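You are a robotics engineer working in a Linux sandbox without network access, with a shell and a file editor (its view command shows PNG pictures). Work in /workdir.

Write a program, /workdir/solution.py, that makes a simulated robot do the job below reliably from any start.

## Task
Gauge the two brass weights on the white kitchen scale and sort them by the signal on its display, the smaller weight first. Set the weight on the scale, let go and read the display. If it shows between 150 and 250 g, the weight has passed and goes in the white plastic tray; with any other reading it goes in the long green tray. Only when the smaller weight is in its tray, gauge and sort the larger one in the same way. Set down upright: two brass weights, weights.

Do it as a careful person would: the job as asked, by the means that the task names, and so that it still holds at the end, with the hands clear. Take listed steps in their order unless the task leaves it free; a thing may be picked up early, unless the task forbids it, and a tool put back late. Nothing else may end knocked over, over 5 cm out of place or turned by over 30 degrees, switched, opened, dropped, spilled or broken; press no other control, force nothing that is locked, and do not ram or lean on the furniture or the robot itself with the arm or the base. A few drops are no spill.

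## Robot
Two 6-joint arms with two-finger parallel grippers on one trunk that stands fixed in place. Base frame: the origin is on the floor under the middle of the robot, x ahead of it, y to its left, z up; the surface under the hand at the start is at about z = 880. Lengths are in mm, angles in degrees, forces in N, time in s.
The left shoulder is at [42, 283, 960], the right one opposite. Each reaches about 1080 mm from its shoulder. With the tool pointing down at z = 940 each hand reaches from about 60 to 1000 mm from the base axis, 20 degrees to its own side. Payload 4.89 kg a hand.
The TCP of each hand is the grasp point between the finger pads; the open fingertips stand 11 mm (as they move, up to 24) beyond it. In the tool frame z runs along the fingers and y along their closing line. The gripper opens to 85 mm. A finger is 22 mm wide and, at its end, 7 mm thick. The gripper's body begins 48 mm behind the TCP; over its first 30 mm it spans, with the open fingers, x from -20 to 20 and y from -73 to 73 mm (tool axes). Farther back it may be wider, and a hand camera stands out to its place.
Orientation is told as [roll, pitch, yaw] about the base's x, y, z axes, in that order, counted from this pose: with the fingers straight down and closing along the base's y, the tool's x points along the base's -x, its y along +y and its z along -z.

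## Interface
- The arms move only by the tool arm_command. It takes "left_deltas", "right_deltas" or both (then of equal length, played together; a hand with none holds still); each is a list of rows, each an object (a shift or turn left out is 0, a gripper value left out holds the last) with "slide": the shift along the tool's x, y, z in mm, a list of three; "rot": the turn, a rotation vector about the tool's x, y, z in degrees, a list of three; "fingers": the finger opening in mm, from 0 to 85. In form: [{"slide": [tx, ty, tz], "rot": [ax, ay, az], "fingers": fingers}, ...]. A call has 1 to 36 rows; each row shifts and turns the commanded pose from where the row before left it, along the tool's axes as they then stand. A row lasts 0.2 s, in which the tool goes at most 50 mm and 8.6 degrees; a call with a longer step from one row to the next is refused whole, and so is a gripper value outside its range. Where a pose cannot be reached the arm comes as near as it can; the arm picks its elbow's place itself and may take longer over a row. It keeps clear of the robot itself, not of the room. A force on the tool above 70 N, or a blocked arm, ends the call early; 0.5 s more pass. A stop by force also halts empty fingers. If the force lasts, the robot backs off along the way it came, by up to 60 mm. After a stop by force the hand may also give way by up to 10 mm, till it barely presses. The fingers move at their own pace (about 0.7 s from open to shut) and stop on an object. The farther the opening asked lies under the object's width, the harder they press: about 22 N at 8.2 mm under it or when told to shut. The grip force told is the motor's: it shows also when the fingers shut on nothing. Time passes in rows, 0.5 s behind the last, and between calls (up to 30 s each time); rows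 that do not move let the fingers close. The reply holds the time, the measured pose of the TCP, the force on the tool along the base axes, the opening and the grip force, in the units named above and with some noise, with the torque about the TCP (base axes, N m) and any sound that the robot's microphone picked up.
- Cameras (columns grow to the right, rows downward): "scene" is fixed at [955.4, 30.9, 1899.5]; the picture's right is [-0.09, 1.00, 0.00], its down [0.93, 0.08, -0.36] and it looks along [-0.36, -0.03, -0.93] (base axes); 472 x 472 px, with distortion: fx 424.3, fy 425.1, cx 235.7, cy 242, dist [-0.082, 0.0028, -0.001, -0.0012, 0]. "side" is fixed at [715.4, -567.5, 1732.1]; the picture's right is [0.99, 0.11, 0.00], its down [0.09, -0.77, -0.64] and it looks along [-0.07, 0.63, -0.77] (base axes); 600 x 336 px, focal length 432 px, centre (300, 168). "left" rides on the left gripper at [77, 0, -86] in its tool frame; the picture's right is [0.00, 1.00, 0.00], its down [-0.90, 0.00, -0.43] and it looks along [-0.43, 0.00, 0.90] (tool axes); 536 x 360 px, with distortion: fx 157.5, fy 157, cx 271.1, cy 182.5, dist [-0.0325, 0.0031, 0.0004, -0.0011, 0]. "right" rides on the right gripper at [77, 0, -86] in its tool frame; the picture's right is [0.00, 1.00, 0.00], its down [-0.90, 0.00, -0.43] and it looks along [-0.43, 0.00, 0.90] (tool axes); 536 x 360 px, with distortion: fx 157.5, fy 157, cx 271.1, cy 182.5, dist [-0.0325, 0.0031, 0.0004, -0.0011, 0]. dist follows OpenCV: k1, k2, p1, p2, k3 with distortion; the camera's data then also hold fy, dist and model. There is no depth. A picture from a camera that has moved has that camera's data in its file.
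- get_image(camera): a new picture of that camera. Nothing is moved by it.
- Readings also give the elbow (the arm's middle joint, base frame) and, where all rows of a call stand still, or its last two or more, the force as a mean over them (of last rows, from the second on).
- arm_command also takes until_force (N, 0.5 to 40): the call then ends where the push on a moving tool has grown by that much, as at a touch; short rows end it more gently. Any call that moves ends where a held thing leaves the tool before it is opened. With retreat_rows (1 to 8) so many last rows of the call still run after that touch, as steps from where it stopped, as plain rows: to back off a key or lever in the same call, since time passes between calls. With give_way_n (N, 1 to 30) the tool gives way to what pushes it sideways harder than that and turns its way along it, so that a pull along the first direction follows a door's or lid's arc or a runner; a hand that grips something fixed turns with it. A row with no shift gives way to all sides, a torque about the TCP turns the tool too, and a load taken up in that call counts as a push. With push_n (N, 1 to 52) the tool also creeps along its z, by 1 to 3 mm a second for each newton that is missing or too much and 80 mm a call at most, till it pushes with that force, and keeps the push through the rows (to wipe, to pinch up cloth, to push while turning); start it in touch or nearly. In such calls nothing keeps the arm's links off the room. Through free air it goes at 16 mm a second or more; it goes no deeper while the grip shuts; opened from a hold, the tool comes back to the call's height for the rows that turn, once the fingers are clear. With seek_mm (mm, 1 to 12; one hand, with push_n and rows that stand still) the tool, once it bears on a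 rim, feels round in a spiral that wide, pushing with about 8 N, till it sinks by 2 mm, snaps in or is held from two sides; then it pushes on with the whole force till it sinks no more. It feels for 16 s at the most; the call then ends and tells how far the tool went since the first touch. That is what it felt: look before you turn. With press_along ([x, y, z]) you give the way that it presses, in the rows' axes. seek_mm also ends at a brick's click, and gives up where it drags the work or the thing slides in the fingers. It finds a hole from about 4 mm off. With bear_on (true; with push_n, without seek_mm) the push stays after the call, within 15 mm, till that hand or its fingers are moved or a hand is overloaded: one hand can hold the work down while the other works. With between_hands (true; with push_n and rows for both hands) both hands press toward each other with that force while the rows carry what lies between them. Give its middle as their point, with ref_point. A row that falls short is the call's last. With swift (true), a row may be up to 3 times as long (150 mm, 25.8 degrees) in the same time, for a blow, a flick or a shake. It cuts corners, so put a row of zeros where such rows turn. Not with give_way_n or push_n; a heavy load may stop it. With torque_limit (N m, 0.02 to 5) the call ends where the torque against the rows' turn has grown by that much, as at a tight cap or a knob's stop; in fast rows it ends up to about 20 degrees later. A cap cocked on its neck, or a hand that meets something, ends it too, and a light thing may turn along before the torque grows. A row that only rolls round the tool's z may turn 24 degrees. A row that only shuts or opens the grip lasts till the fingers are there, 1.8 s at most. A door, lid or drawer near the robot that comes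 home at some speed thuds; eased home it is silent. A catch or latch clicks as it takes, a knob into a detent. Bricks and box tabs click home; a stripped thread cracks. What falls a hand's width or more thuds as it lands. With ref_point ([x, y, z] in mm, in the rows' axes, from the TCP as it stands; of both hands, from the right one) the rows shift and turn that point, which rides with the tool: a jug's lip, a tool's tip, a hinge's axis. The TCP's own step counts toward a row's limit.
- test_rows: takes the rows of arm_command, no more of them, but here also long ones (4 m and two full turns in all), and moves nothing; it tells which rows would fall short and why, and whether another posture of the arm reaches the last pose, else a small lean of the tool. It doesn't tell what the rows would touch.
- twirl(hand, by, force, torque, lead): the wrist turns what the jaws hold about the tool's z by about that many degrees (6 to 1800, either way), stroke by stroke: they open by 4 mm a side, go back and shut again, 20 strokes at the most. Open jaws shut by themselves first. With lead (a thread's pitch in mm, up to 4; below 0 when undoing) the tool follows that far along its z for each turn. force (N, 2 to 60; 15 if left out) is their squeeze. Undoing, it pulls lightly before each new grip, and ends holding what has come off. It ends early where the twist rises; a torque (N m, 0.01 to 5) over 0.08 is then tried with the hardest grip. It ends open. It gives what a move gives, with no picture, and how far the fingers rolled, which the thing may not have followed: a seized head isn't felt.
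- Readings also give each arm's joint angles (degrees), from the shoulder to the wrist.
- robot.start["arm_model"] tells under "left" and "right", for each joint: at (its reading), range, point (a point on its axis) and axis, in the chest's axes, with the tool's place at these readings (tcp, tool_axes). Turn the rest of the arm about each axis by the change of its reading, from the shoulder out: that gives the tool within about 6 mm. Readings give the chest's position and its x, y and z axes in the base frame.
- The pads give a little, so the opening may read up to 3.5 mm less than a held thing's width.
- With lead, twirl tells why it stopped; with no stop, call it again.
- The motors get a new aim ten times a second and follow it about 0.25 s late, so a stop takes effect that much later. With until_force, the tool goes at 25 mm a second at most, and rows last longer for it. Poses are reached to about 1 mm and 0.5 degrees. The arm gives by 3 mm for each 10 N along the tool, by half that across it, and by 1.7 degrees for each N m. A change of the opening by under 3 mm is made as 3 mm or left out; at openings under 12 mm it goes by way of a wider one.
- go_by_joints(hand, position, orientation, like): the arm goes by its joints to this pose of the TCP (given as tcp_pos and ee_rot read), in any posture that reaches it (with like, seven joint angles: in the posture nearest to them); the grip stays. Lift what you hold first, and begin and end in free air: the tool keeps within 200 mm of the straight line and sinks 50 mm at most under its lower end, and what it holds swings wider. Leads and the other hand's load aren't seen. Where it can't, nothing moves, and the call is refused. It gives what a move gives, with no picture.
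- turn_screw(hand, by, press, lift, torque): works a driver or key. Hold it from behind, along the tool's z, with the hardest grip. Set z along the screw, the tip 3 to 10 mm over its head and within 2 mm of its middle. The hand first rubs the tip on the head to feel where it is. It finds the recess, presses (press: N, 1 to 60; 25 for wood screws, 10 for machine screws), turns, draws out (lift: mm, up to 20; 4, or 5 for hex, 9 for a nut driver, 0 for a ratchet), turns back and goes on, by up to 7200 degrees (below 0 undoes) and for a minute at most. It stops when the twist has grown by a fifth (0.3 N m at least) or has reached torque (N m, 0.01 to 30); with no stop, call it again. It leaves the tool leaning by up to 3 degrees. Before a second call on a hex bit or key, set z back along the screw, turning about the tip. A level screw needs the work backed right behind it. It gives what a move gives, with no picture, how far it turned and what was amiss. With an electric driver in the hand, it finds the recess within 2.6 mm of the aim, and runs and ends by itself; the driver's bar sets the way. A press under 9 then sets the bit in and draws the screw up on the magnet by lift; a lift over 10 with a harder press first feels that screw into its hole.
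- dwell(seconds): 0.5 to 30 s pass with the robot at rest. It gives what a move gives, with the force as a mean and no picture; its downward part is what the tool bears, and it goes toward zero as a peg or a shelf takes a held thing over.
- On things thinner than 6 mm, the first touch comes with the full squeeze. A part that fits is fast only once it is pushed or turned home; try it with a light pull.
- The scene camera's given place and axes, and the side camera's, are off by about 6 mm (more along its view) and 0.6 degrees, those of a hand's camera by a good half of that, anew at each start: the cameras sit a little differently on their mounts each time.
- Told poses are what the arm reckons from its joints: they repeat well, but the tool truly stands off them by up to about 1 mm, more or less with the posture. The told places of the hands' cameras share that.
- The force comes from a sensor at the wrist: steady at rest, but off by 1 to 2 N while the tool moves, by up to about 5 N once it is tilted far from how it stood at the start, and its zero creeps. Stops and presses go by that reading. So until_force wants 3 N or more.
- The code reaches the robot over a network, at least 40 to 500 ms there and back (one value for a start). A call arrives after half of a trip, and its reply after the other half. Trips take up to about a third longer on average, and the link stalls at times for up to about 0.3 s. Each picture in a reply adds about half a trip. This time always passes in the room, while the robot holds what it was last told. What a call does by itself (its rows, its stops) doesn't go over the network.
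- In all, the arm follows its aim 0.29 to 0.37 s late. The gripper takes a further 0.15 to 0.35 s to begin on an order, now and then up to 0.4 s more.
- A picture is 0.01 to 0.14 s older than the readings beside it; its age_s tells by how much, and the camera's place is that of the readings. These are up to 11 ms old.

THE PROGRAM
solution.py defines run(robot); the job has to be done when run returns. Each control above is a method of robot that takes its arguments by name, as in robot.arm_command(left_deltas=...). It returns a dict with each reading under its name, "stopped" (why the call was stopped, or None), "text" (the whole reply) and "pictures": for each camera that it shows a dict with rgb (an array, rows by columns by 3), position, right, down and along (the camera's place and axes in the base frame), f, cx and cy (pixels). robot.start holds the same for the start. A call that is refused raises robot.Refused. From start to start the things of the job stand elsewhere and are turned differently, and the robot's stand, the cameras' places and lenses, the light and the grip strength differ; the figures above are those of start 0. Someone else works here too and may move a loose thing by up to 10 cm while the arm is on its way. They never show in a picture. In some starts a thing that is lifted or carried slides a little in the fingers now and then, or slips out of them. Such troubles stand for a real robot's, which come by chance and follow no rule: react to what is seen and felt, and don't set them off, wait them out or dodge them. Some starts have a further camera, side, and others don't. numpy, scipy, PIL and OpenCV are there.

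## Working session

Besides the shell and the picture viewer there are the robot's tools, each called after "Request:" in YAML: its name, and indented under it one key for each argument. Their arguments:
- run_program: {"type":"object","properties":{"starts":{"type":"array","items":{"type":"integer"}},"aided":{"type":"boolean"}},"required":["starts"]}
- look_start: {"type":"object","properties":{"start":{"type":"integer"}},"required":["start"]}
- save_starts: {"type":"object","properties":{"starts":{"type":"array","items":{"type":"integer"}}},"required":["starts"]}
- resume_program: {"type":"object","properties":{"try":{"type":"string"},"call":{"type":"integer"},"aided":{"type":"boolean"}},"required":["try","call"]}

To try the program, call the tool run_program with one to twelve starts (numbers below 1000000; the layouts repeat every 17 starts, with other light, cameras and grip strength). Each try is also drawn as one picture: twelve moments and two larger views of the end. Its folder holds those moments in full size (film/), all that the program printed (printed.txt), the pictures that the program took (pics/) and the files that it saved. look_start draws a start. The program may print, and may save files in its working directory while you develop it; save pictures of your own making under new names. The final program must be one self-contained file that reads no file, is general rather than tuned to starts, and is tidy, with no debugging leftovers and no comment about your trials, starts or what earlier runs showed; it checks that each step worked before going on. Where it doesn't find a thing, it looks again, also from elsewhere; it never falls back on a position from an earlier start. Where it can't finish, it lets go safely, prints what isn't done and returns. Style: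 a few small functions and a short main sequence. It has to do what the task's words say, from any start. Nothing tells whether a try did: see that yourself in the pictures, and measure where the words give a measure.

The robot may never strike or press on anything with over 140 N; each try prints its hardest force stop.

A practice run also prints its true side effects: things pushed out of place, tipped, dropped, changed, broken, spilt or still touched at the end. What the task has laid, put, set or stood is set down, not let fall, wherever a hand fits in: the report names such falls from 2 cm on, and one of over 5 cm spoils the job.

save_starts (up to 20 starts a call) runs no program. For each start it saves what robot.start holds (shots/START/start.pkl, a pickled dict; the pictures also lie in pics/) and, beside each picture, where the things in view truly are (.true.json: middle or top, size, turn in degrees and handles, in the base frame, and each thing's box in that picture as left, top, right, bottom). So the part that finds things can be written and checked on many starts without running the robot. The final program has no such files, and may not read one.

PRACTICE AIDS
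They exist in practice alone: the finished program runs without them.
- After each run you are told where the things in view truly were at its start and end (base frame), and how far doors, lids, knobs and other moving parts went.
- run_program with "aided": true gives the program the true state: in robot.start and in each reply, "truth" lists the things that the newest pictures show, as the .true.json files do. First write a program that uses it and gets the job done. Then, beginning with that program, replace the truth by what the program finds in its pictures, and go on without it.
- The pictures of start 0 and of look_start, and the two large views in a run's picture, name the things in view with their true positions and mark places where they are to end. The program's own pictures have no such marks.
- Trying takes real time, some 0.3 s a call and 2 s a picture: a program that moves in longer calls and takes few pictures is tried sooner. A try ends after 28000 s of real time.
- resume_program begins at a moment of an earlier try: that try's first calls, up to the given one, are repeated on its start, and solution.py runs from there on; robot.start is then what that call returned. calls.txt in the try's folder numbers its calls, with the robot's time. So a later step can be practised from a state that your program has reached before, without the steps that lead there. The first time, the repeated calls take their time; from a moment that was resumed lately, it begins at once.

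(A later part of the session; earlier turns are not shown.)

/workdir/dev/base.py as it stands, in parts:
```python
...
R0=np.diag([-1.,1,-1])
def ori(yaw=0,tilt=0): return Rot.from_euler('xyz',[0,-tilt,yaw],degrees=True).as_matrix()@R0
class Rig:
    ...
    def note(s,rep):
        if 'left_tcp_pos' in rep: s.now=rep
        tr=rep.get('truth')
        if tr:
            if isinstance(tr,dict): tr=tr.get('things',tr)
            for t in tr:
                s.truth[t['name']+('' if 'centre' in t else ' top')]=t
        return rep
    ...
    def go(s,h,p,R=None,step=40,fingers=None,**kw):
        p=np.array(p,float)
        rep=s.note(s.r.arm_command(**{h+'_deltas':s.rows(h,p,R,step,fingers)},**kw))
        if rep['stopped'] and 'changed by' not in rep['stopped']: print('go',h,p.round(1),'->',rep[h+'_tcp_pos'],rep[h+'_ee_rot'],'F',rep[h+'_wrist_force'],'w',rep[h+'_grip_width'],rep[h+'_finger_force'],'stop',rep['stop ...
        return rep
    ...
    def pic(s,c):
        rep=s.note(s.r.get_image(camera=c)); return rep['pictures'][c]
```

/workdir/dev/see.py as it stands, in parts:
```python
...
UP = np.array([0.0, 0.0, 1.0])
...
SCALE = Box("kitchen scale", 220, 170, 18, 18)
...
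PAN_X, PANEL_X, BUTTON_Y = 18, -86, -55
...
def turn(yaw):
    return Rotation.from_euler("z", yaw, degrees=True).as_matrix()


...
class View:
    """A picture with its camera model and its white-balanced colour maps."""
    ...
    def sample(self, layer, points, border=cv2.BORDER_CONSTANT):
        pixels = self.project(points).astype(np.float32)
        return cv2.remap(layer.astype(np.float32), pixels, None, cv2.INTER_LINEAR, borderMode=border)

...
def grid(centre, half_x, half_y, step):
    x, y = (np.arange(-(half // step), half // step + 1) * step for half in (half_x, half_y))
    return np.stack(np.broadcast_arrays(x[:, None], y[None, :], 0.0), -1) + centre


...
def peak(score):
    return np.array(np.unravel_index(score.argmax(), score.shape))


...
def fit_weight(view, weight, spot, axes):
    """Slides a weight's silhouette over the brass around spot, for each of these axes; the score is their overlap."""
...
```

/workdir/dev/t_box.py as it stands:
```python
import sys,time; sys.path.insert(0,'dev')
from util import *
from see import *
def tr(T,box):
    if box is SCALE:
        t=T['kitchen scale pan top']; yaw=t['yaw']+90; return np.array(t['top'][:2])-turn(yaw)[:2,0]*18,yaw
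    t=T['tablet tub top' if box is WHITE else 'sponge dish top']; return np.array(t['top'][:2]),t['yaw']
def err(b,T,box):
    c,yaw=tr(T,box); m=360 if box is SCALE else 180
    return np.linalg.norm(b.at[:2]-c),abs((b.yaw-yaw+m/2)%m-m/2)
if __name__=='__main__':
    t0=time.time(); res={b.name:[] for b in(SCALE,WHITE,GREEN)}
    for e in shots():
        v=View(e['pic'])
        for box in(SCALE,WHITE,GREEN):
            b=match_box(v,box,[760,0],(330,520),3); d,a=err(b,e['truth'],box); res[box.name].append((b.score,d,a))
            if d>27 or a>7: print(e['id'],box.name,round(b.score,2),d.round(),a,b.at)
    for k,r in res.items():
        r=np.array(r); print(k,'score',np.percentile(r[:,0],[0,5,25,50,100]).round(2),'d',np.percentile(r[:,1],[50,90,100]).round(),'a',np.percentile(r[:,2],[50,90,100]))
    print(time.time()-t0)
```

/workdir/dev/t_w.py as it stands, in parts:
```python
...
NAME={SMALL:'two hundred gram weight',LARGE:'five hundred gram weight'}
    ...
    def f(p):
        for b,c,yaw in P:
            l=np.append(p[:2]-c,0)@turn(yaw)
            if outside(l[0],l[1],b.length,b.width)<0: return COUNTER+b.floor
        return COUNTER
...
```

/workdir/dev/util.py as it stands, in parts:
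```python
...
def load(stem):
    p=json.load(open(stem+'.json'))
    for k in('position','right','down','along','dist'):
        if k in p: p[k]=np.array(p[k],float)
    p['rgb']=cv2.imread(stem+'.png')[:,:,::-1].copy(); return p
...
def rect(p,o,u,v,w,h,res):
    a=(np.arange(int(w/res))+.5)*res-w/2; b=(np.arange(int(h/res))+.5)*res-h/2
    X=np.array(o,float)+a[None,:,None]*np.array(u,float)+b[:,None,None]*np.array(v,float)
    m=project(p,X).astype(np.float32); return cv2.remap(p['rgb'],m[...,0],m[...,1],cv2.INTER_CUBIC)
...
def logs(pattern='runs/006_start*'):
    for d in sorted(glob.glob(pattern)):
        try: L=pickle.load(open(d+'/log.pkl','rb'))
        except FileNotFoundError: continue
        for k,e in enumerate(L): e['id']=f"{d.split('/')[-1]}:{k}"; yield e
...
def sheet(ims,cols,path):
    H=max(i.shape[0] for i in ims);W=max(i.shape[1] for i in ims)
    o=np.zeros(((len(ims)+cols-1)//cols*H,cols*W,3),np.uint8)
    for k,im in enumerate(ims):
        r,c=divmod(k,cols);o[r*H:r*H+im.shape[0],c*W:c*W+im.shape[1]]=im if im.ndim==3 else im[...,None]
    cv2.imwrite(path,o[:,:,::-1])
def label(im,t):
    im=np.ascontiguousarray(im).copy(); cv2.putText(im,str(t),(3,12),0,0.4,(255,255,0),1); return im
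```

View /workdir/dev/m1.png

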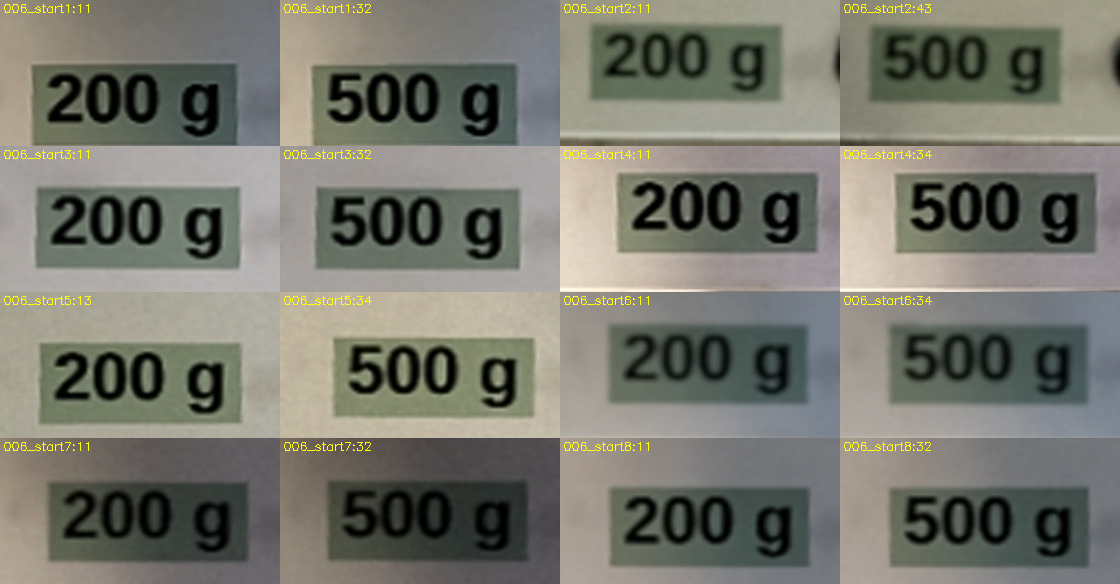

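View /workdir/dev/m2.png

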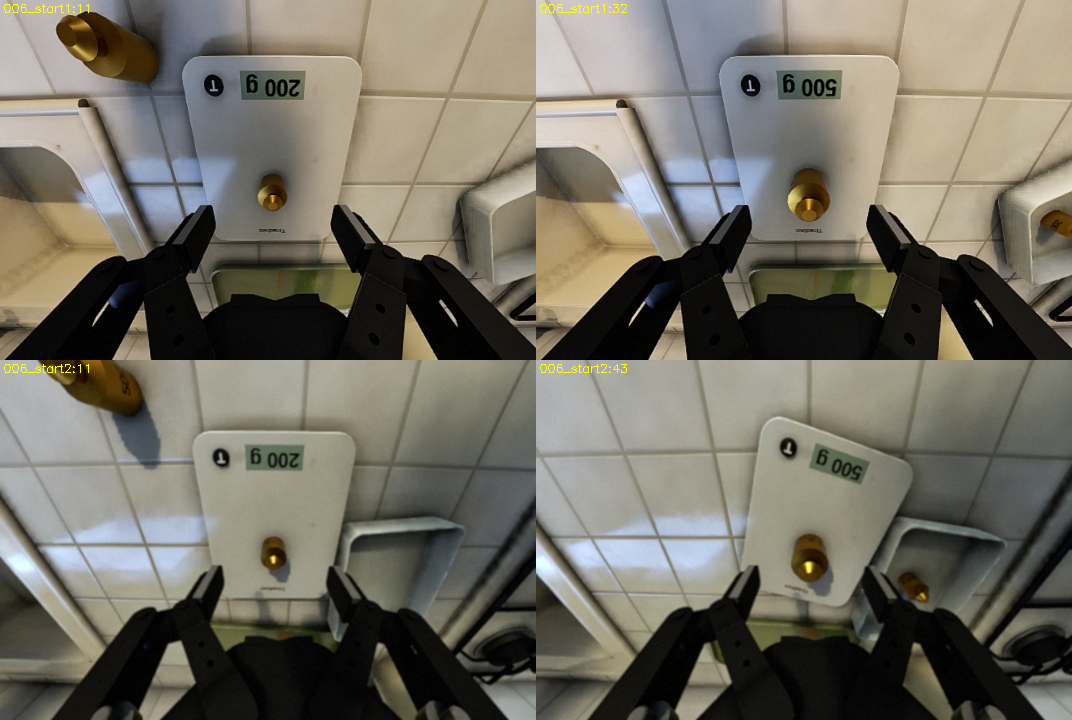

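```bash
cd /workdir; cat > dev/digits.py <<'EOF'
def run(robot):
    g=Rig(robot); T=g.truth; log=[]
    for h,p in {'left':[380,400,1150],'right':[380,-400,1150]}.items(): g.go(h,p,ori(),step=45)
    g.pic('scene')
    s=np.array(T['kitchen scale pan top']['top']); h='left' if s[1]>0 else 'right'
    g.go(h,s+[-10,0,120],ori(),fingers=0); g.go(h,s+[-10,0,32],ori(),step=20)
    g.go(h,s+[-10,0,20],None,step=1,until_force=3)
    robot.arm_command(**{h+'_deltas':[{'slide':[0,0,-1.5]}]})
    for k in range(26):
        rep=g.note(robot.arm_command(**{h+'_deltas':[{'slide':[0,0,0.137]}]}))
        log.append(dict(tag='digit',cam=h,pic=g.pic(h),truth=pickle.loads(pickle.dumps(T)),now={k:v for k,v in g.now.items() if k not in('pictures','truth','text')}))
    print(rep[h+'_tcp_pos'],rep[h+'_wrist_force'])
    g.go(h,s+[0,0,150],ori(),fingers=85)
    pickle.dump(log,open('log.pkl','wb'))
EOF
cat dev/base.py dev/digits.py > solution.py
cat > dev/t6.py <<'EOF'
import sys; sys.path.insert(0,'dev')
from t_box import *
from base import Rot,R0
ims=[];seen=set()
for e in logs():
    if e['tag'].startswith('hover1') or e['tag'].startswith('read'):
        key=(e['id'].split(':')[0],e['cam'])
        if key in seen: continue
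        seen.add(key); h=e['cam']; R=Rot.from_euler('xyz',e['now'][h+'_ee_rot'],degrees=True).as_matrix()@R0; p=np.array(e['now'][h+'_tcp_pos'])
        im=rect(e['pic'],p+R@[-5,0,11],R[:,1],-R[:,0],150,70,0.4)
        for sg in(-1,1): cv2.rectangle(im,(int((75+sg*42.5)/.4),int((35-16)/.4)),(int((75+sg*49.5)/.4),int((35+6)/.4)),(255,0,0),1)
        ims.append(label(im,e['id']+h))
sheet(ims,3,'dev/m1.png')
EOF
python dev/t6.py
```

```text
(no output)
```

Request:
run_program:
  starts: [1,4]
  aided: true

```text
start 1: the program ran to its end; ended at 57 s after 60 calls; force stops 0; side effects: none; picture: runs/008_start1/film.png
truly, at the start (base frame, mm): two hundred gram weight middle [579.0, 167.0, 903.0], turned 14.0 degrees; kitchen scale pan top [688.0, -146.0, 898.0], turned -90.0 degrees; tablet tub top [754.0, 234.0, 884.0], turned 35.0 degrees; five hundred gram weight middle [558.0, -280.0, 911.0], turned -6.0 degrees; sponge dish top [925.0, -106.0, 884.0], turned -90.0 degrees; kitchen scale tare button middle [584.0, -201.0, 899.0], slid to -0.0 (shut 0.0, open 2.0); tablet tub middle [754.0, 234.0, 900.0], turned 35.0 degrees; kitchen scale middle [670.0, -146.0, 889.0], turned -90.0 degrees
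truly, at the end (base frame, mm): two hundred gram weight middle [579.0, 167.0, 903.0], turned 14.0 degrees; kitchen scale pan top [688.0, -146.0, 898.0], turned -90.0 degrees; tablet tub top [754.0, 234.0, 884.0], turned 35.0 degrees; five hundred gram weight middle [558.0, -280.0, 911.0], turned -6.0 degrees; sponge dish top [925.0, -106.0, 884.0], turned -90.0 degrees; kitchen scale middle [670.0, -146.0, 889.0], turned -90.0 degrees; kitchen scale tare button middle [584.0, -201.0, 899.0], slid to -0.0 (shut 0.0, open 2.0); sponge dish middle [925.0, -106.0, 887.0], turned -90.0 degrees; soap dispenser pump middle [1080.0, -111.0, 1018.0], slid to -0.0 (shut 0.0, open 13.0); washing-up liquid middle [1065.0, -51.0, 965.0], turned -100.0 degrees; pastry spatula middle [1010.0, 107.0, 1022.0], turned -110.0 degrees; soap dispenser middle [1080.0, -121.0, 938.0], turned -90.0 degrees; tablet tub middle [754.0, 234.0, 900.0], turned 35.0 degrees; tasting spoon middle [985.0, 157.0, 1027.0], turned 160.0 degrees
truly, parts that move: kitchen scale tare button slides from 0 (shut) to 2 (open) mm: -0 at the start, -0 to -0 on the way, -0 at the end; soap dispenser pump slides from 0 (shut) to 13 (open) mm: -0 at the start, -0 to -0 on the way, -0 at the end
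[678.0, -145.5, 922.0] [0.3, -0.4, 2.6]

start 4: the program ran to its end; ended at 45 s after 60 calls; force stops 0; side effects: none; picture: runs/008_start4/film.png
truly, at the start (base frame, mm): two hundred gram weight middle [539.0, -53.0, 903.0], turned -74.0 degrees; kitchen scale pan top [638.0, -223.0, 898.0], turned -90.0 degrees; tablet tub top [569.0, 140.0, 884.0], turned 76.0 degrees; five hundred gram weight middle [520.0, -423.0, 911.0], turned -90.0 degrees; sponge dish top [875.0, -183.0, 884.0], turned -90.0 degrees; kitchen scale tare button middle [534.0, -278.0, 899.0], slid to -0.0 (shut 0.0, open 2.0); kitchen scale middle [620.0, -223.0, 889.0], turned -90.0 degrees; tablet tub middle [569.0, 140.0, 900.0], turned 76.0 degrees; sponge dish middle [875.0, -183.0, 887.0], turned -90.0 degrees
truly, at the end (base frame, mm): two hundred gram weight middle [539.0, -53.0, 903.0], turned -74.0 degrees; kitchen scale pan top [638.0, -223.0, 898.0], turned -90.0 degrees; tablet tub top [569.0, 140.0, 884.0], turned 76.0 degrees; five hundred gram weight middle [520.0, -423.0, 911.0], turned -90.0 degrees; sponge dish top [875.0, -183.0, 884.0], turned -90.0 degrees; kitchen scale middle [620.0, -223.0, 889.0], turned -90.0 degrees; kitchen scale tare button middle [534.0, -278.0, 899.0], slid to -0.0 (shut 0.0, open 2.0); sponge dish middle [875.0, -183.0, 887.0], turned -90.0 degrees; soap dispenser pump middle [1030.0, -188.0, 1018.0], slid to -0.0 (shut 0.0, open 13.0); washing-up liquid middle [1015.0, -128.0, 965.0], turned -100.0 degrees; tablet tub middle [569.0, 140.0, 900.0], turned 76.0 degrees; pastry spatula middle [960.0, 30.0, 1022.0], turned -110.0 degrees; soap dispenser middle [1030.0, -198.0, 938.0], turned -90.0 degrees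; tasting spoon middle [935.0, 80.0, 1027.0], turned 160.0 degrees
truly, parts that move: kitchen scale tare button slides from 0 (shut) to 2 (open) mm: -0 at the start, -0 to -0 on the way, -0 at the end; soap dispenser pump slides from 0 (shut) to 13 (open) mm: -0 at the start, -0 to -0 on the way, -0 at the end
[628.2, -223.2, 921.9] [-0.4, 0.3, 2.7]
```

View /workdir/dev/m1.png

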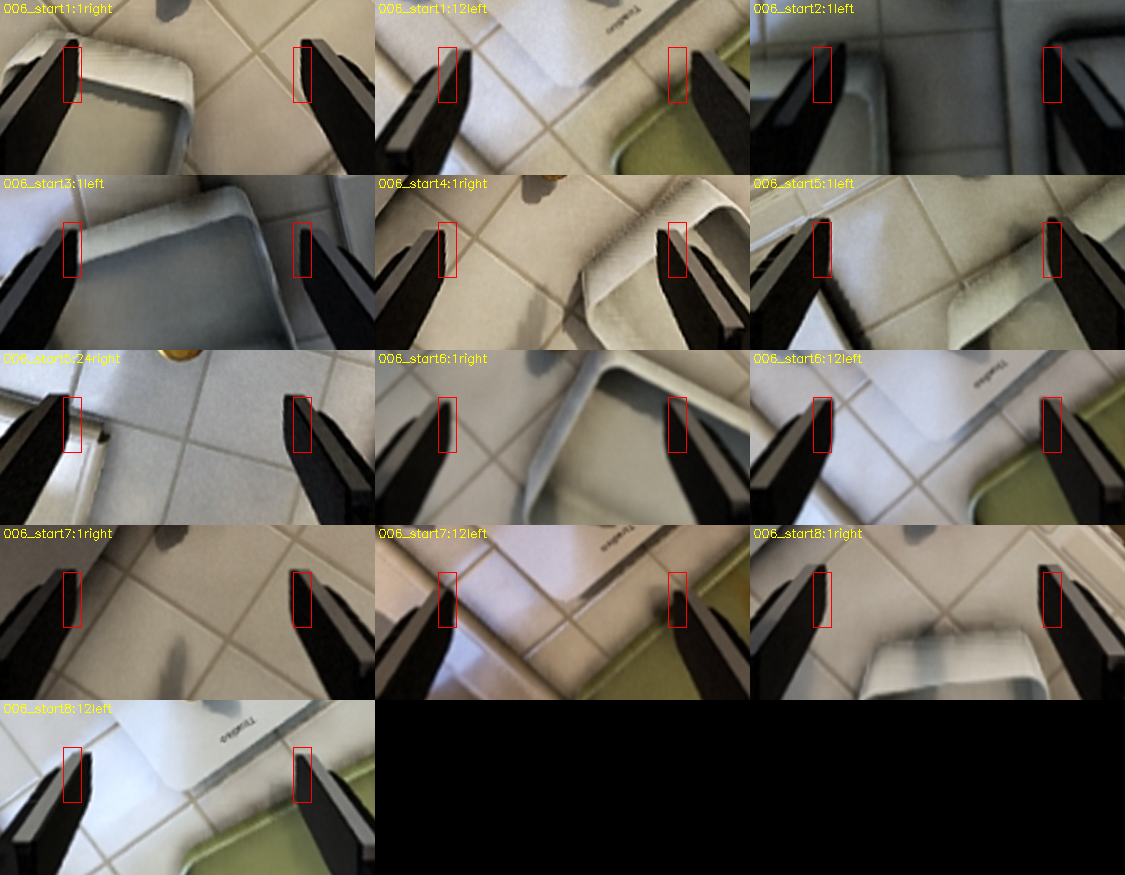

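```bash
cd /workdir; cat > dev/t7.py <<'EOF'
import sys; sys.path.insert(0,'dev')
from t_w import *
def edges_of(view,points,step,soft=0.025):
    light=view.sample(view.light,points)
    slope=np.array(np.gradient(cv2.GaussianBlur(light,(0,0),0.7),step))
    slope/=np.sqrt((slope**2).sum(0)+soft**2)
    return np.gradient(slope[0],axis=0)+np.gradient(slope[1],axis=1)
def mount_error(view,p,R,w):
    eye=(view.eye-p)@R; seen=[];true=[];sc=[]
    for side in(-1,1):
        tip=np.array([0,side*w/2,11.])
        pts=grid(tip,44,44,0.5)
        rays=np.array([[x,side*y,z] for x in(-11,11) for y in(w/2,w/2+6) for z in(11,-26)])-eye
        cast=(eye-tip+rays*(11-eye[2])/rays[:,2:])[:,1::-1]*2+60
        shape=cv2.fillConvexPoly(np.zeros((121,121),np.uint8),cv2.convexHull(np.int32(cast*16)),255,cv2.LINE_AA,shift=4)/255
        shape=cv2.GaussianBlur(shape,(0,0),0.7)
        light=view.sample(view.light,p+pts@R.T)
        slope=np.array(np.gradient(cv2.GaussianBlur(light,(0,0),0.7),0.5)); slope/=np.sqrt((slope**2).sum(0)+0.3**2)
        g=np.gradient(-shape); score=sum(map(correlate,slope,g))/np.hypot(*g).sum()
        seen.append(pts[tuple(peak(score)+60)]); true.append(tip); sc.append(score.max())
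    lam=w/np.linalg.norm(seen[1]-seen[0])
    return np.mean(true,0)-lam*(np.mean(seen,0)-eye)-eye,min(sc)
D={}
for e in logs():
    if e['tag'].startswith(('hover1','read')):
        h=e['cam']; R=Rot.from_euler('xyz',e['now'][h+'_ee_rot'],degrees=True).as_matrix()@R0; p=np.array(e['now'][h+'_tcp_pos'])
        D.setdefault((e['id'].split(':')[0],h),[]).append(mount_error(View(e['pic'],True),p,R,e['now'][h+'_grip_width']))
E={}
for e in logs():
    if e['tag'].startswith(('hover2','around')):
        h=e['cam']; key=(e['id'].split(':')[0],h); R=Rot.from_euler('xyz',e['now'][h+'_ee_rot'],degrees=True).as_matrix()@R0
        w=[w for w in NAME if NAME[w] in e['tag']][0]; c=np.array(e['truth'][NAME[w]]['centre']); o=[]
        for sh in(np.zeros(3),max(D[key],key=lambda d:d[1])[0]):
            v=View(e['pic'],True); v.eye=v.eye+R@sh; f=fit_weight(v,w,c-UP*w.height/2,[UP]); o+=[*(turn(e['now'][h+'_ee_rot'][2]).T@(f.middle-c))[:2],f.score]
        E.setdefault((*key,e['tag'][:6]),[]).append(o)
for k,v in D.items():
    A=np.array([d[0] for d in v]); print(k,np.median(A,0).round(1),np.ptp(A,axis=0).round(1),np.round([d[1] for d in v],2),*[np.mean(E[(*k,t)],0).round(2) for t in('hover2','around')])
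for t in('hover2','around'):
    A=np.vstack([v for k,v in E.items() if k[2]==t]); print(t,np.percentile(A,[0,5,50,95,100],axis=0).round(2))
EOF
python dev/t7.py
cat > dev/t5.py <<'EOF'
import sys; sys.path.insert(0,'dev')
from t_box import *
ims=[]
for e in logs('runs/008*'):
        c,yaw=tr(e['truth'],SCALE); o=np.append(c,898)+turn(yaw)@[PANEL_X,0,0]
        ims.append(label(rect(e['pic'],o,turn(yaw)@[0,-1,0],turn(yaw)@[-1,0,0],80,42,0.45),e['id'][4:]))
sheet(ims,7,'dev/m1.png')
EOF
python dev/t5.py
```

```text
('006_start1', 'right') [-3.5 -1.4  5.8] [3.2 4.6 9.4] [0.61 0.62 0.57 0.63 0.59] [-7.06  2.32  0.9  -6.55  0.43  0.93] [-4.96  2.48  0.87 -6.77  0.68  0.93]
('006_start1', 'left') [-3.6 -6.9  4.2] [0. 0. 0.] [0.57] [-2.42  7.22  0.92 -1.41  0.08  0.92] [-2.42  7.22  0.84 -2.16 -0.58  0.81]
('006_start2', 'left') [-2.2 -2.3 -3.5] [7.1 1.3 4.1] [0.59 0.63 0.56 0.61 0.62 0.59 0.52] [-2.02  3.7   0.88  2.48  0.75  0.91] [-5.01  3.77  0.79  0.72  0.88  0.85]
('006_start3', 'left') [ 5.2 -0.2  5.9] [1.  0.5 1.5] [0.57 0.57 0.57 0.55 0.58 0.56] [-0.42  0.54  0.88 -9.15  0.56  0.9 ] [  0.69   1.03   0.85 -10.12   1.11   0.86]
('006_start4', 'right') [3.  4.7 1.4] [1.7 1.8 2.4] [0.53 0.59 0.56 0.57 0.59 0.59 0.57] [ 0.74 -4.26  0.88 -3.74  0.22  0.89] [ 1.04 -4.41  0.89 -4.63  0.63  0.9 ]
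('006_start5', 'left') [ 0.9 -0.4  3.3] [0.7 0.5 0.5] [0.6  0.6  0.57 0.59] [-4.73  0.51  0.9  -7.9   0.52  0.92] [-4.47  1.17  0.9  -7.82  0.69  0.92]
('006_start5', 'right') [-4.1  4.9  3. ] [8.  0.9 1.8] [0.5  0.49 0.52] [-3.04 -4.21  0.94 -8.42  0.02  0.95] [-1.95 -3.98  0.94 -7.73  0.14  0.96]
('006_start6', 'right') [-5.4  2.7  2.8] [7.4 1.  1.2] [0.57 0.6  0.59 0.59 0.55] [-0.4  -2.09  0.93  2.4   0.8   0.92] [-0.08 -2.18  0.93  0.99  0.27  0.92]
('006_start6', 'left') [-4.   0.5 -0.6] [0.1 0.  1.1] [0.5  0.59] [-1.71  1.02  0.88  2.53  0.99  0.88] [-3.56  0.55  0.8   0.68  0.74  0.79]
('006_start7', 'right') [-2.8  2.   2. ] [7.2 0.5 1.7] [0.54 0.58 0.55 0.57 0.56] [-3.12 -2.05  0.91 -1.73 -0.42  0.92] [-2.8  -2.12  0.92 -2.32 -0.11  0.93]
('006_start7', 'left') [ 4.1 -0.   4.2] [0. 0. 0.] [0.47] [ 2.14  0.64  0.88 -3.51  0.81  0.85] [ 3.55  0.6   0.82 -4.24  0.13  0.78]
('006_start8', 'right') [2.5 2.7 1.7] [7.5 1.  2.2] [0.53 0.54 0.53 0.53 0.53] [-5.85 -1.41  0.95 -3.04  1.43  0.94] [-5.53 -1.51  0.9  -3.44  1.59  0.89]
('006_start8', 'left') [-0.2 -2.  -2.3] [0. 0. 0.] [0.49] [0.4  2.8  0.89 2.2  0.4  0.91] [-1.8   2.4   0.83  0.8   0.6   0.86]
hover2 [[-7.73 -5.    0.81 -9.98 -1.12  0.81]
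 [-6.59 -4.51  0.81 -9.16 -0.68  0.84]
 [-2.38 -0.04  0.91 -3.34  0.46  0.92]
 [ 1.14  3.86  0.96  3.57  1.62  0.96]
 [ 2.14  7.22  0.96  4.95  2.07  0.96]]
around [[ -9.15  -4.76   0.7  -11.37  -0.58   0.76]
 [ -6.85  -4.31   0.77  -9.88  -0.35   0.79]
 [ -2.39   0.6    0.87  -4.11   0.66   0.9 ]
 [  2.09   3.96   0.96   1.96   1.43   0.96]
 [  3.55   7.22   0.97   2.72   2.24   0.96]]
```

View /workdir/dev/m1.png

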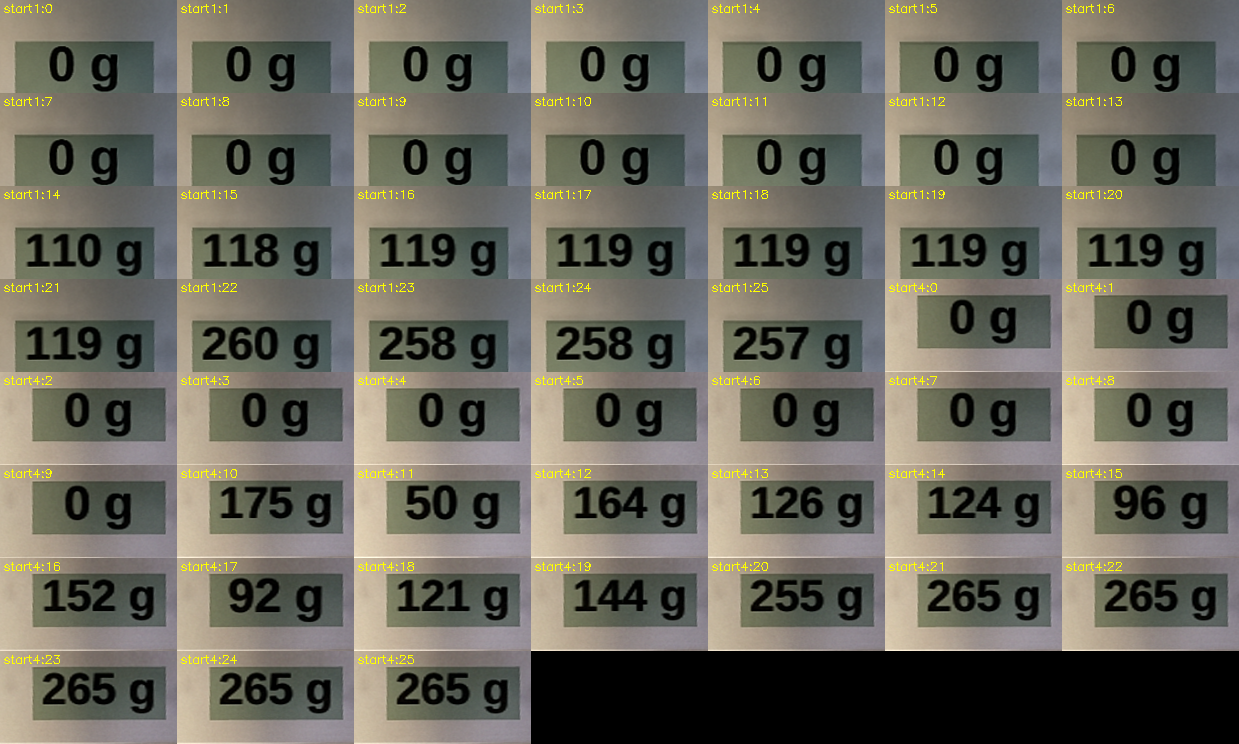

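```bash
cd /workdir; cat > dev/t6.py <<'EOF'
import sys; sys.path.insert(0,'dev')
from t_box import *
from base import Rot,R0
ims=[];seen=set()
for e in logs():
    if e['id'] in('006_start4:1','006_start8:1','006_start5:24','006_start1:12'):
        h=e['cam']; R=Rot.from_euler('xyz',e['now'][h+'_ee_rot'],degrees=True).as_matrix()@R0; p=np.array(e['now'][h+'_tcp_pos'])
        for sg in(-1,1):
            im=rect(e['pic'],p+R@[-10,sg*55,11],R[:,1],-R[:,0],60,80,0.2); im=np.uint8(255*(im/255.)**0.6)
            for k in range(0,400,50): cv2.line(im,(0,k),(300,k),(255,0,0),1); cv2.line(im,(k,0),(k,400),(255,0,0),1)
            ims.append(label(im,e['id']+h))
sheet(ims,4,'dev/m1.png')
EOF
python dev/t6.py
```

```text
(no output)
```

View /workdir/dev/m1.png

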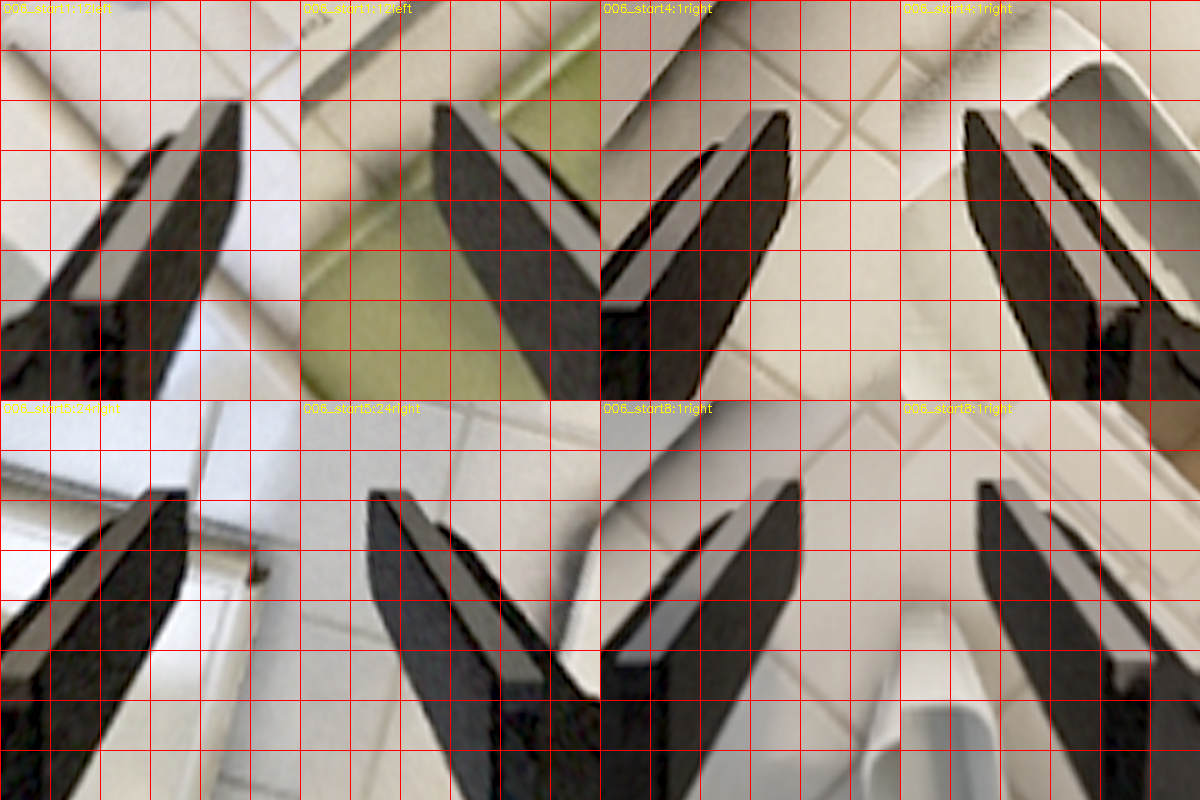

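```bash
cd /workdir; python - <<'EOF'
s=open('dev/t7.py').read()
s=s.replace("g=np.gradient(-shape); score","g=np.array(np.gradient(-shape)); g*=(g[1]*side<=0.02); score")
s=s.replace("for x in(-11,11) for y in(w/2,w/2+6) for z in(11,-26)","for x in(-10,10) for y in(w/2,w/2+6) for z in(11,-14)")
s=s.replace("g*=(g[1]*side<=0.02)","g*=(g[1]*side<=0.02)&((g[1]*side<-0.02)|(g[0]>0))")
open('dev/t7.py','w').write(s)
EOF
python dev/t7.py
```

```text
('006_start1', 'right') [-8.5 -1.4  5.8] [0.6 1.2 1. ] [0.88 0.9  0.88 0.89 0.79] [-7.06  2.32  0.9  -1.79 -0.14  0.93] [-4.96  2.48  0.87 -2.33  0.2   0.93]
('006_start1', 'left') [-3.2 -7.4  4.9] [0. 0. 0.] [0.72] [-2.42  7.22  0.92 -2.16 -0.58  0.91] [-2.42  7.22  0.84 -4.32 -1.17  0.79]
('006_start2', 'left') [ 0.8 -2.9 -3.6] [1.2 0.8 2.4] [0.59 0.74 0.79 0.81 0.83 0.73 0.73] [-2.02  3.7   0.88 -1.36  0.75  0.91] [-5.01  3.77  0.79 -2.71  0.91  0.85]
('006_start3', 'left') [-2.1 -0.2  5.9] [1.2 0.3 1. ] [0.86 0.86 0.85 0.88 0.86 0.82] [-0.42  0.54  0.88 -1.29  0.07  0.9 ] [ 0.69  1.03  0.85 -2.39  0.44  0.87]
('006_start4', 'right') [1.8 4.7 1.1] [1.5 0.8 0.6] [0.88 0.9  0.84 0.78 0.89 0.92 0.79] [ 0.74 -4.26  0.88 -3.02 -0.6   0.89] [ 1.04 -4.41  0.89 -3.39 -0.08  0.9 ]
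('006_start5', 'left') [-5.4 -0.3  3.8] [0.4 0.3 0.5] [0.8  0.84 0.87 0.87] [-4.73  0.51  0.9  -2.04  0.7   0.92] [-4.47  1.17  0.9  -2.09  0.33  0.92]
('006_start5', 'right') [-3.9  4.6  2.8] [0.3 0.7 0.6] [0.85 0.87 0.84] [-3.04 -4.21  0.94 -0.89  0.42  0.95] [-1.95 -3.98  0.94 -2.56  0.55  0.94]
('006_start6', 'right') [-1.   2.9  3.3] [1.3 0.7 1.5] [0.81 0.88 0.87 0.88 0.78] [-0.4  -2.09  0.93 -2.18  0.95  0.91] [-0.08 -2.18  0.93 -3.17  0.54  0.91]
('006_start6', 'left') [0.1 0.4 0.3] [0.3 0.3 0.6] [0.77 0.84] [-1.71  1.02  0.88 -2.04  1.39  0.87] [-3.56  0.55  0.8  -4.98  0.49  0.8 ]
('006_start7', 'right') [-3.6  1.7  3.3] [0.8 0.5 0.6] [0.87 0.9  0.9  0.91 0.83] [-3.12 -2.05  0.91 -1.73 -0.42  0.92] [-2.8  -2.12  0.92 -2.59 -0.76  0.92]
('006_start7', 'left') [ 2.8 -0.3  4.9] [0. 0. 0.] [0.76] [ 2.14  0.64  0.88 -2.83  0.08  0.84] [ 3.55  0.6   0.82 -4.24  0.13  0.78]
('006_start8', 'right') [-4.6  2.7  2.8] [0.8 0.5 1.1] [0.86 0.88 0.89 0.87 0.81] [-5.85 -1.41  0.95 -2.18  0.95  0.94] [-5.53 -1.51  0.9  -2.35  1.35  0.9 ]
('006_start8', 'left') [ 3.1 -2.3 -1.7] [0. 0. 0.] [0.76] [ 0.4   2.8   0.89 -1.4   0.2   0.9 ] [-1.8   2.4   0.83 -2.8   0.4   0.85]
hover2 [[-7.73 -5.    0.81 -3.42 -1.24  0.81]
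 [-6.59 -4.51  0.81 -3.04 -1.13  0.83]
 [-2.38 -0.04  0.91 -1.93  0.29  0.91]
 [ 1.14  3.86  0.96 -0.73  1.4   0.95]
 [ 2.14  7.22  0.96 -0.42  2.9   0.96]]
around [[-9.15 -4.76  0.7  -5.08 -1.4   0.76]
 [-6.85 -4.31  0.77 -4.96 -0.81  0.79]
 [-2.39  0.6   0.87 -2.82  0.4   0.89]
 [ 2.09  3.96  0.96 -1.09  1.28  0.96]
 [ 3.55  7.22  0.97 -0.42  1.79  0.97]]
```

```bash
cd /workdir; sed -i "s/range(26)/range(16)/; s/\[0,0,-1.5\]/[0,0,0.2]/; s/0.137/0.6/" dev/digits.py; cat dev/base.py dev/digits.py > solution.py
```

```text
(no output)
```

Request:
run_program:
  starts: [3]
  aided: true

```text
start 3: the program ran to its end; ended at 39 s after 40 calls; force stops 0; side effects: none; picture: runs/009_start3/film.png
truly, at the start (base frame, mm): two hundred gram weight middle [556.0, 309.0, 903.0], turned 48.0 degrees; kitchen scale pan top [671.0, 20.0, 898.0], turned -90.0 degrees; tablet tub top [675.0, 255.0, 884.0], turned 95.0 degrees; five hundred gram weight middle [552.0, -124.0, 911.0], turned -155.0 degrees; sponge dish top [908.0, 60.0, 884.0], turned -90.0 degrees; kitchen scale tare button middle [567.0, -35.0, 899.0], slid to -0.0 (shut 0.0, open 2.0); tablet tub middle [675.0, 255.0, 900.0], turned 95.0 degrees; kitchen scale middle [653.0, 20.0, 889.0], turned -90.0 degrees
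truly, at the end (base frame, mm): two hundred gram weight middle [556.0, 309.0, 903.0], turned 48.0 degrees; kitchen scale pan top [671.0, 20.0, 898.0], turned -90.0 degrees; tablet tub top [675.0, 255.0, 884.0], turned 95.0 degrees; five hundred gram weight middle [552.0, -124.0, 911.0], turned -155.0 degrees; sponge dish top [908.0, 60.0, 884.0], turned -90.0 degrees; kitchen scale middle [653.0, 20.0, 889.0], turned -90.0 degrees; kitchen scale tare button middle [567.0, -35.0, 899.0], slid to -0.0 (shut 0.0, open 2.0); tablet tub middle [675.0, 255.0, 900.0], turned 95.0 degrees; sponge dish middle [908.0, 60.0, 887.0], turned -90.0 degrees; soap dispenser pump middle [1063.0, 55.0, 1018.0], slid to -0.0 (shut 0.0, open 13.0); washing-up liquid middle [1048.0, 115.0, 965.0], turned -100.0 degrees; pastry spatula middle [993.0, 273.0, 1022.0], turned -110.0 degrees; soap dispenser middle [1063.0, 45.0, 938.0], turned -90.0 degrees; tasting spoon middle [968.0, 323.0, 1027.0], turned 160.0 degrees; dishwasher power button middle [476.0, 326.0, 795.0], slid to -0.0 (shut 0.0, open 3.0); utensil crock middle [1003.0, 310.0, 962.0], turned -105.0 degrees
truly, parts that move: kitchen scale tare button slides from 0 (shut) to 2 (open) mm: -0 at the start, -0 to -0 on the way, -0 at the end; soap dispenser pump slides from 0 (shut) to 13 (open) mm: -0 at the start, -0 to -0 on the way, -0 at the end; dishwasher power button slides from 0 (shut) to 3 (open) mm: -0 at the start, -0 to -0 on the way, -0 at the end
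[660.2, 19.7, 921.6] [-3.5, 1.9, 21.3]
```

```bash
cd /workdir; sed -i "s/008\*/009*/" dev/t5.py; python dev/t5.py
```

```text
(no output)
```

View /workdir/dev/m1.png

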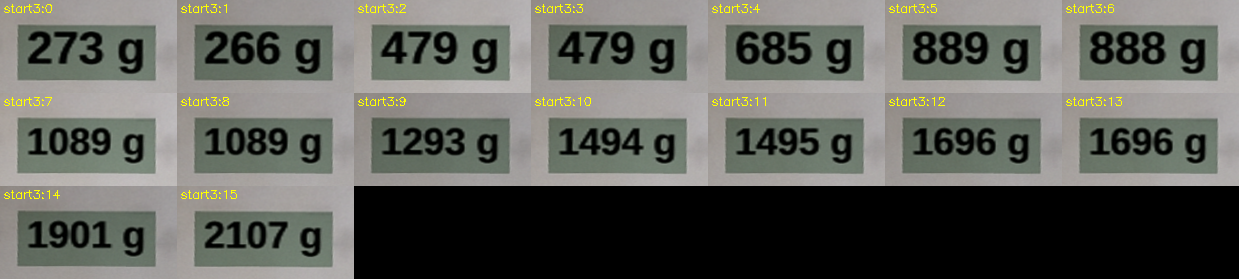

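```bash
cd /workdir; cat > dev/glyphs.py <<'EOF'
import sys; sys.path.insert(0,'dev')
from t_box import *
TXT={'008_start1':[0]*14+[110,118,119,119,119,119,119,119,260,258,258,257],
'008_start4':[0]*10+[175,50,164,126,124,96,152,92,121,144,255,265,265,265,265,265],
'009_start3':[273,266,479,479,685,889,888,1089,1089,1293,1494,1495,1696,1696,1901,2107]}
def samples():
    for e in logs('runs/00[89]*'):
        d,k=e['id'].split(':'); yield e,TXT[d][int(k)]
if __name__=='__main__':
  acc={};seen=set()
  for e,n in samples():
    if n in seen: continue
    seen.add(n)
    c,yaw=tr(e['truth'],SCALE); o=np.append(c,898)+turn(yaw)@[PANEL_X,0,0]
    im=rect(e['pic'],o,turn(yaw)@[0,-1,0],turn(yaw)@[-1,0,0],90,56,0.1).astype(np.float32)+3
    g=np.log(im[...,1]/im[...,0]); g=cv2.GaussianBlur(g,(0,0),2); grey=im.mean(2)
    bg=cv2.morphologyEx(grey,cv2.MORPH_CLOSE,np.ones((61,61))); ink=1-grey/bg
    m=np.uint8((g>np.median(g)+0.1)|(ink>0.5)); m=cv2.morphologyEx(cv2.morphologyEx(m,cv2.MORPH_CLOSE,np.ones((31,31))),cv2.MORPH_OPEN,np.ones((91,91)))
    r=cv2.minAreaRect(cv2.findNonZero(m)); P=cv2.boxPoints(r); s=P.sum(1); d=P[:,0]-P[:,1]; P=np.float32([P[s.argmin()],P[d.argmax()],P[s.argmax()],P[d.argmin()]])
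    ink=cv2.warpPerspective(ink,cv2.getPerspectiveTransform(P,np.float32([[0,0],[610,0],[610,240],[0,240]])),(610,240)); ink/=np.percentile(ink,97)
    ys,xs=np.nonzero(ink>0.6); N=len(str(n)); cols=(ink>0.6).any(0); runs=np.flatnonzero(np.diff(cols.astype(int)))
    print(n,np.round(r[1]),'x',xs.min()-305,xs.max()-305,'y',ys.min()-120,ys.max()-120,(runs[::2]+runs[1::2])//2-305)
    acc[n]=ink
  pickle.dump(acc,open('dev/ink.pkl','wb'))
EOF
python dev/glyphs.py
```

```text
0 [242. 278.] x -305 -54 y -64 101 []
110 [243. 277.] x -305 175 y -91 93 [-144   56]
118 [243. 300.] x -305 185 y -94 93 [-107   75]
119 [243. 333.] x -305 197 y -94 93 [-68  98]
260 [243. 275.] x -305 174 y -91 93 [-148   54]
258 [310. 244.] x -305 189 y -94 92 [-94  83]
257 [292. 243.] x -305 184 y -94 91 [-119   71]Traceback (most recent call last):
  File "/workdir/dev/glyphs.py", line 22, in <module>
    print(n,np.round(r[1]),'x',xs.min()-305,xs.max()-305,'y',ys.min()-120,ys.max()-120,(runs[::2]+runs[1::2])//2-305)
                                                                                        ~~~~~~~~~^~~~~~~~~~~
ValueError: operands could not be broadcast together with shapes (4,) (3,) 
```

```bash
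cd /workdir; python - <<'EOF'
s=open('dev/glyphs.py').read()
a=s.index("    g=np.log(im"); b=s.index("    ys,xs=")
s=s[:a]+'''    grey=im.mean(2); bg=cv2.morphologyEx(grey,cv2.MORPH_CLOSE,np.ones((45,45))); ink=1-grey/bg
    from scipy.optimize import minimize
    from scipy.ndimage import map_coordinates
    L=cv2.GaussianBlur(np.log(cv2.morphologyEx(im[...,0],cv2.MORPH_CLOSE,np.ones((45,45)))),(0,0),3)
    U=np.linspace(0.1,0.9,30)[:,None]
    def corners(q): 
        return np.array([[-305,-120],[305,-120],[305,120],[-305,120]])*q[3:5]@np.array([[np.cos(q[2]),np.sin(q[2])],[-np.sin(q[2]),np.cos(q[2])]])+q[:2]
    def cost(q):
        P=corners(q); t=0
        for i in range(4):
            A,B=P[i],P[(i+1)%4]; pts=A+U*(B-A); nrm=np.array([B[1]-A[1],A[0]-B[0]]); nrm=nrm/np.linalg.norm(nrm)*5
            t+=np.clip(map_coordinates(L,(pts+nrm).T[::-1],order=1)-map_coordinates(L,(pts-nrm).T[::-1],order=1),-1,.4).mean()
        return -t
    q=min((np.array([450+dx,280+dy,0,1,1.]) for dx in range(-90,91,6) for dy in range(-100,101,6)),key=cost)
    S=np.array([10,10,.02,.03,.03]); q=q+S*minimize(lambda z:cost(q+S*z),np.zeros(5),method='Powell').x; P=np.float32(corners(q)); r=(0,q[3:]*[610,240])
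    ink=cv2.warpPerspective(ink,cv2.getPerspectiveTransform(P,np.float32([[0,0],[610,0],[610,240],[0,240]])),(610,240)); ink/=np.percentile(ink,97)
'''+s[b:]
s=s.replace("(runs[::2]+runs[1::2])//2-305","runs-305")
open('dev/glyphs.py','w').write(s)
EOF
python dev/glyphs.py
```

```text
0 [623. 249.] x -152 144 y -98 97 [-153  -49   32  144]
110 [624. 251.] x -251 247 y -91 89 [-252 -155 -138  -40  -30   69  142  247]
118 [624. 251.] x -251 246 y -91 89 [-252 -155 -138  -40  -31   71  142  246]
119 [624. 252.] x -251 247 y -91 88 [-252 -155 -138  -40  -30   69  142  247]
260 [611. 251.] x -270 245 y -92 88 [-271 -167 -153  -50  -37   64  138  245]
258 [626. 251.] x -257 246 y -92 88 [-258 -157 -144  -41  -31   71  141  246]
257 [624. 251.] x -258 246 y -91 88 [-259 -157 -144  -41  -30   68  142  246]
175 [599. 239.] x -251 247 y -91 89 [-252 -155 -144  -43  -31   73  141  247]
50 [599. 240.] x -216 206 y -98 97 [-217 -106  -93   14   93  206]
164 [599. 240.] x -251 247 y -92 89 [-252 -154 -143   77  141  247]
126 [600. 240.] x -251 246 y -92 89 [-252 -155 -144  -42  -31   71  141  246]
124 [599. 240.] x -251 247 y -92 89 [-252 -155 -144  -42  -37   77  141  247]
96 [599. 240.] x -215 206 y -98 97 [-216 -107  -93   16   92  206]
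152 [600. 240.] x -251 246 y -93 89 [-252 -154 -145  -41  -31   70  141  246]
92 [599. 240.] x -215 206 y -98 97 [-216 -107  -96   16   93  206]
121 [599. 240.] x -251 247 y -92 89 [-252 -155 -144  -42  -26   73  141  247]
144 [599. 239.] x -251 247 y -90 90 [-252 -154 -149   76  141  247]
255 [598. 240.] x -258 247 y -91 89 [-259 -157 -145  -40  -31   73  141  247]
265 [598. 240.] x -258 247 y -91 89 [-259 -157 -144  -42  -31   73  141  247]
273 [621. 248.] x -257 246 y -91 89 [-258 -157 -143  -44  -31   69  142  246]
266 [621. 248.] x -257 246 y -91 89 [-258 -157 -142  -43  -30   69  142  246]
479 [620. 248.] x -261 246 y -91 90 [-262 -152 -143  -44  -30   69  142  246]
685 [620. 248.] x -257 246 y -90 89 [-258 -157 -144  -41  -29   71  142  246]
889 [621. 248.] x -257 246 y -91 89 [-258 -156 -144  -42  -30   69  142  246]
888 [621. 248.] x -257 246 y -91 89 [-258 -156 -144  -41  -30   71  142  246]
1089 [620. 248.] x -255 249 y -75 74 [-256 -174 -164  -84  -71   11   22  105  163  249]
1293 [621. 248.] x -255 249 y -75 74 [-256 -173 -165  -82  -71   10   22  105  163  249]
1494 [620. 248.] x -255 249 y -75 74 [-256 -174 -170  -77  -71   10   19  112  163  249]
1495 [620. 248.] x -255 249 y -75 74 [-256 -174 -170  -77  -71   10   24  106  163  249]
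1696 [620. 248.] x -255 249 y -76 74 [-256 -173 -165  -82  -71    9   24  105  163  249]
1901 [620. 248.] x -255 249 y -75 74 [-256 -174 -165  -83  -69    9   28  107  163  249]
2107 [621. 248.] x -258 249 y -75 74 [-259 -176 -162  -80  -70   10   24  104  163  249]
```

```bash
cd /workdir; cat > dev/glyph2.py <<'EOF'
import pickle,cv2,numpy as np
acc=pickle.load(open('dev/ink.pkl','rb')); G={}
for n,ink in acc.items():
    if n==260: continue
    t=str(n); N=len(t); pitch=min(122,521/(N+1.6))
    for k,ch in enumerate(t+'g'):
        x=305-2+(k+0.5+0.53*(k==N)-(N+1.6)/2)*pitch; s=pitch/100
        cell=cv2.warpAffine(ink,np.float32([[s,0,x-50*s],[0,s,119-80*s]]),(100,160),flags=cv2.WARP_INVERSE_MAP|cv2.INTER_LINEAR)
        G.setdefault(ch,[]).append(cell)
rows=[[] for _ in range(16)]
for ch in '0123456789g':
    m=cv2.resize(np.float32(np.mean(G[ch],0)>0.62),(10,16),interpolation=cv2.INTER_AREA)
    for r in range(16): rows[r].append(''.join('.+#'[int(round(v*2))] for v in m[r]))
for r in rows: print(''.join(r))
EOF
python dev/glyph2.py
```

```text
...+###+.....+##+.....+####+....++###+.......+##...+######+....+###+...########...++###+....+###++............
..######+...+###+....+######+..+######+.....+###...+#######...######+.+########+.+##+###+..+######+...........
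.###..###..#####+....###..###..##+..+##.....####...##+.......+##..+##.......+##..##+..+##..##+..###...........
.##+..+##..+..##+....++...+##..++...+##....##+##...##+.......##+............##+..##+..+##.+##...+##...+###+##+
.##+...##.....##+.........###.......+##...+#+.##...##++#++...##..++........+##...###..+##.+##....##+.###++###+
.##....##+....##+........+##+.....+###....##..##+..#######+.+#######+.....+##.....######...##+..+##++##+..+##+
.##....##+....##+.......+##+.....+###+...+#+..##+..##+++###.+###++###.....##+.....######+..########++##....##+
.##....##.....##+......###+........+###.+##...##+........##++##+..+##+...+##+....##+..+##...+###+##++##....##+
.##+..+##.....##+.....###+...........##+##########.......##+.##....##+...###....+##....##+.......##.+##....##+
.##+..+##.....##+....+##......+##....##++++++####+.##...+##+.##+..+##+...##+....+##....##+.++...+##.+##+...##+
.+##++##+...++###++.+###+++++..###++###.......##+..###++###..+##++###....##+.....##+..+##..###++##+..###++###+
..+####+...########++########+.+######+.......##+..+######....+#####+...+##+.....+######+...#####+....####+##+
....+++....++++++++..++++++++....++++.........++.....++++.......+++......++........++++......+++........+..##+
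.....................................................................................................+++...##+
.....................................................................................................+##++###.
......................................................................................................+####+..
```

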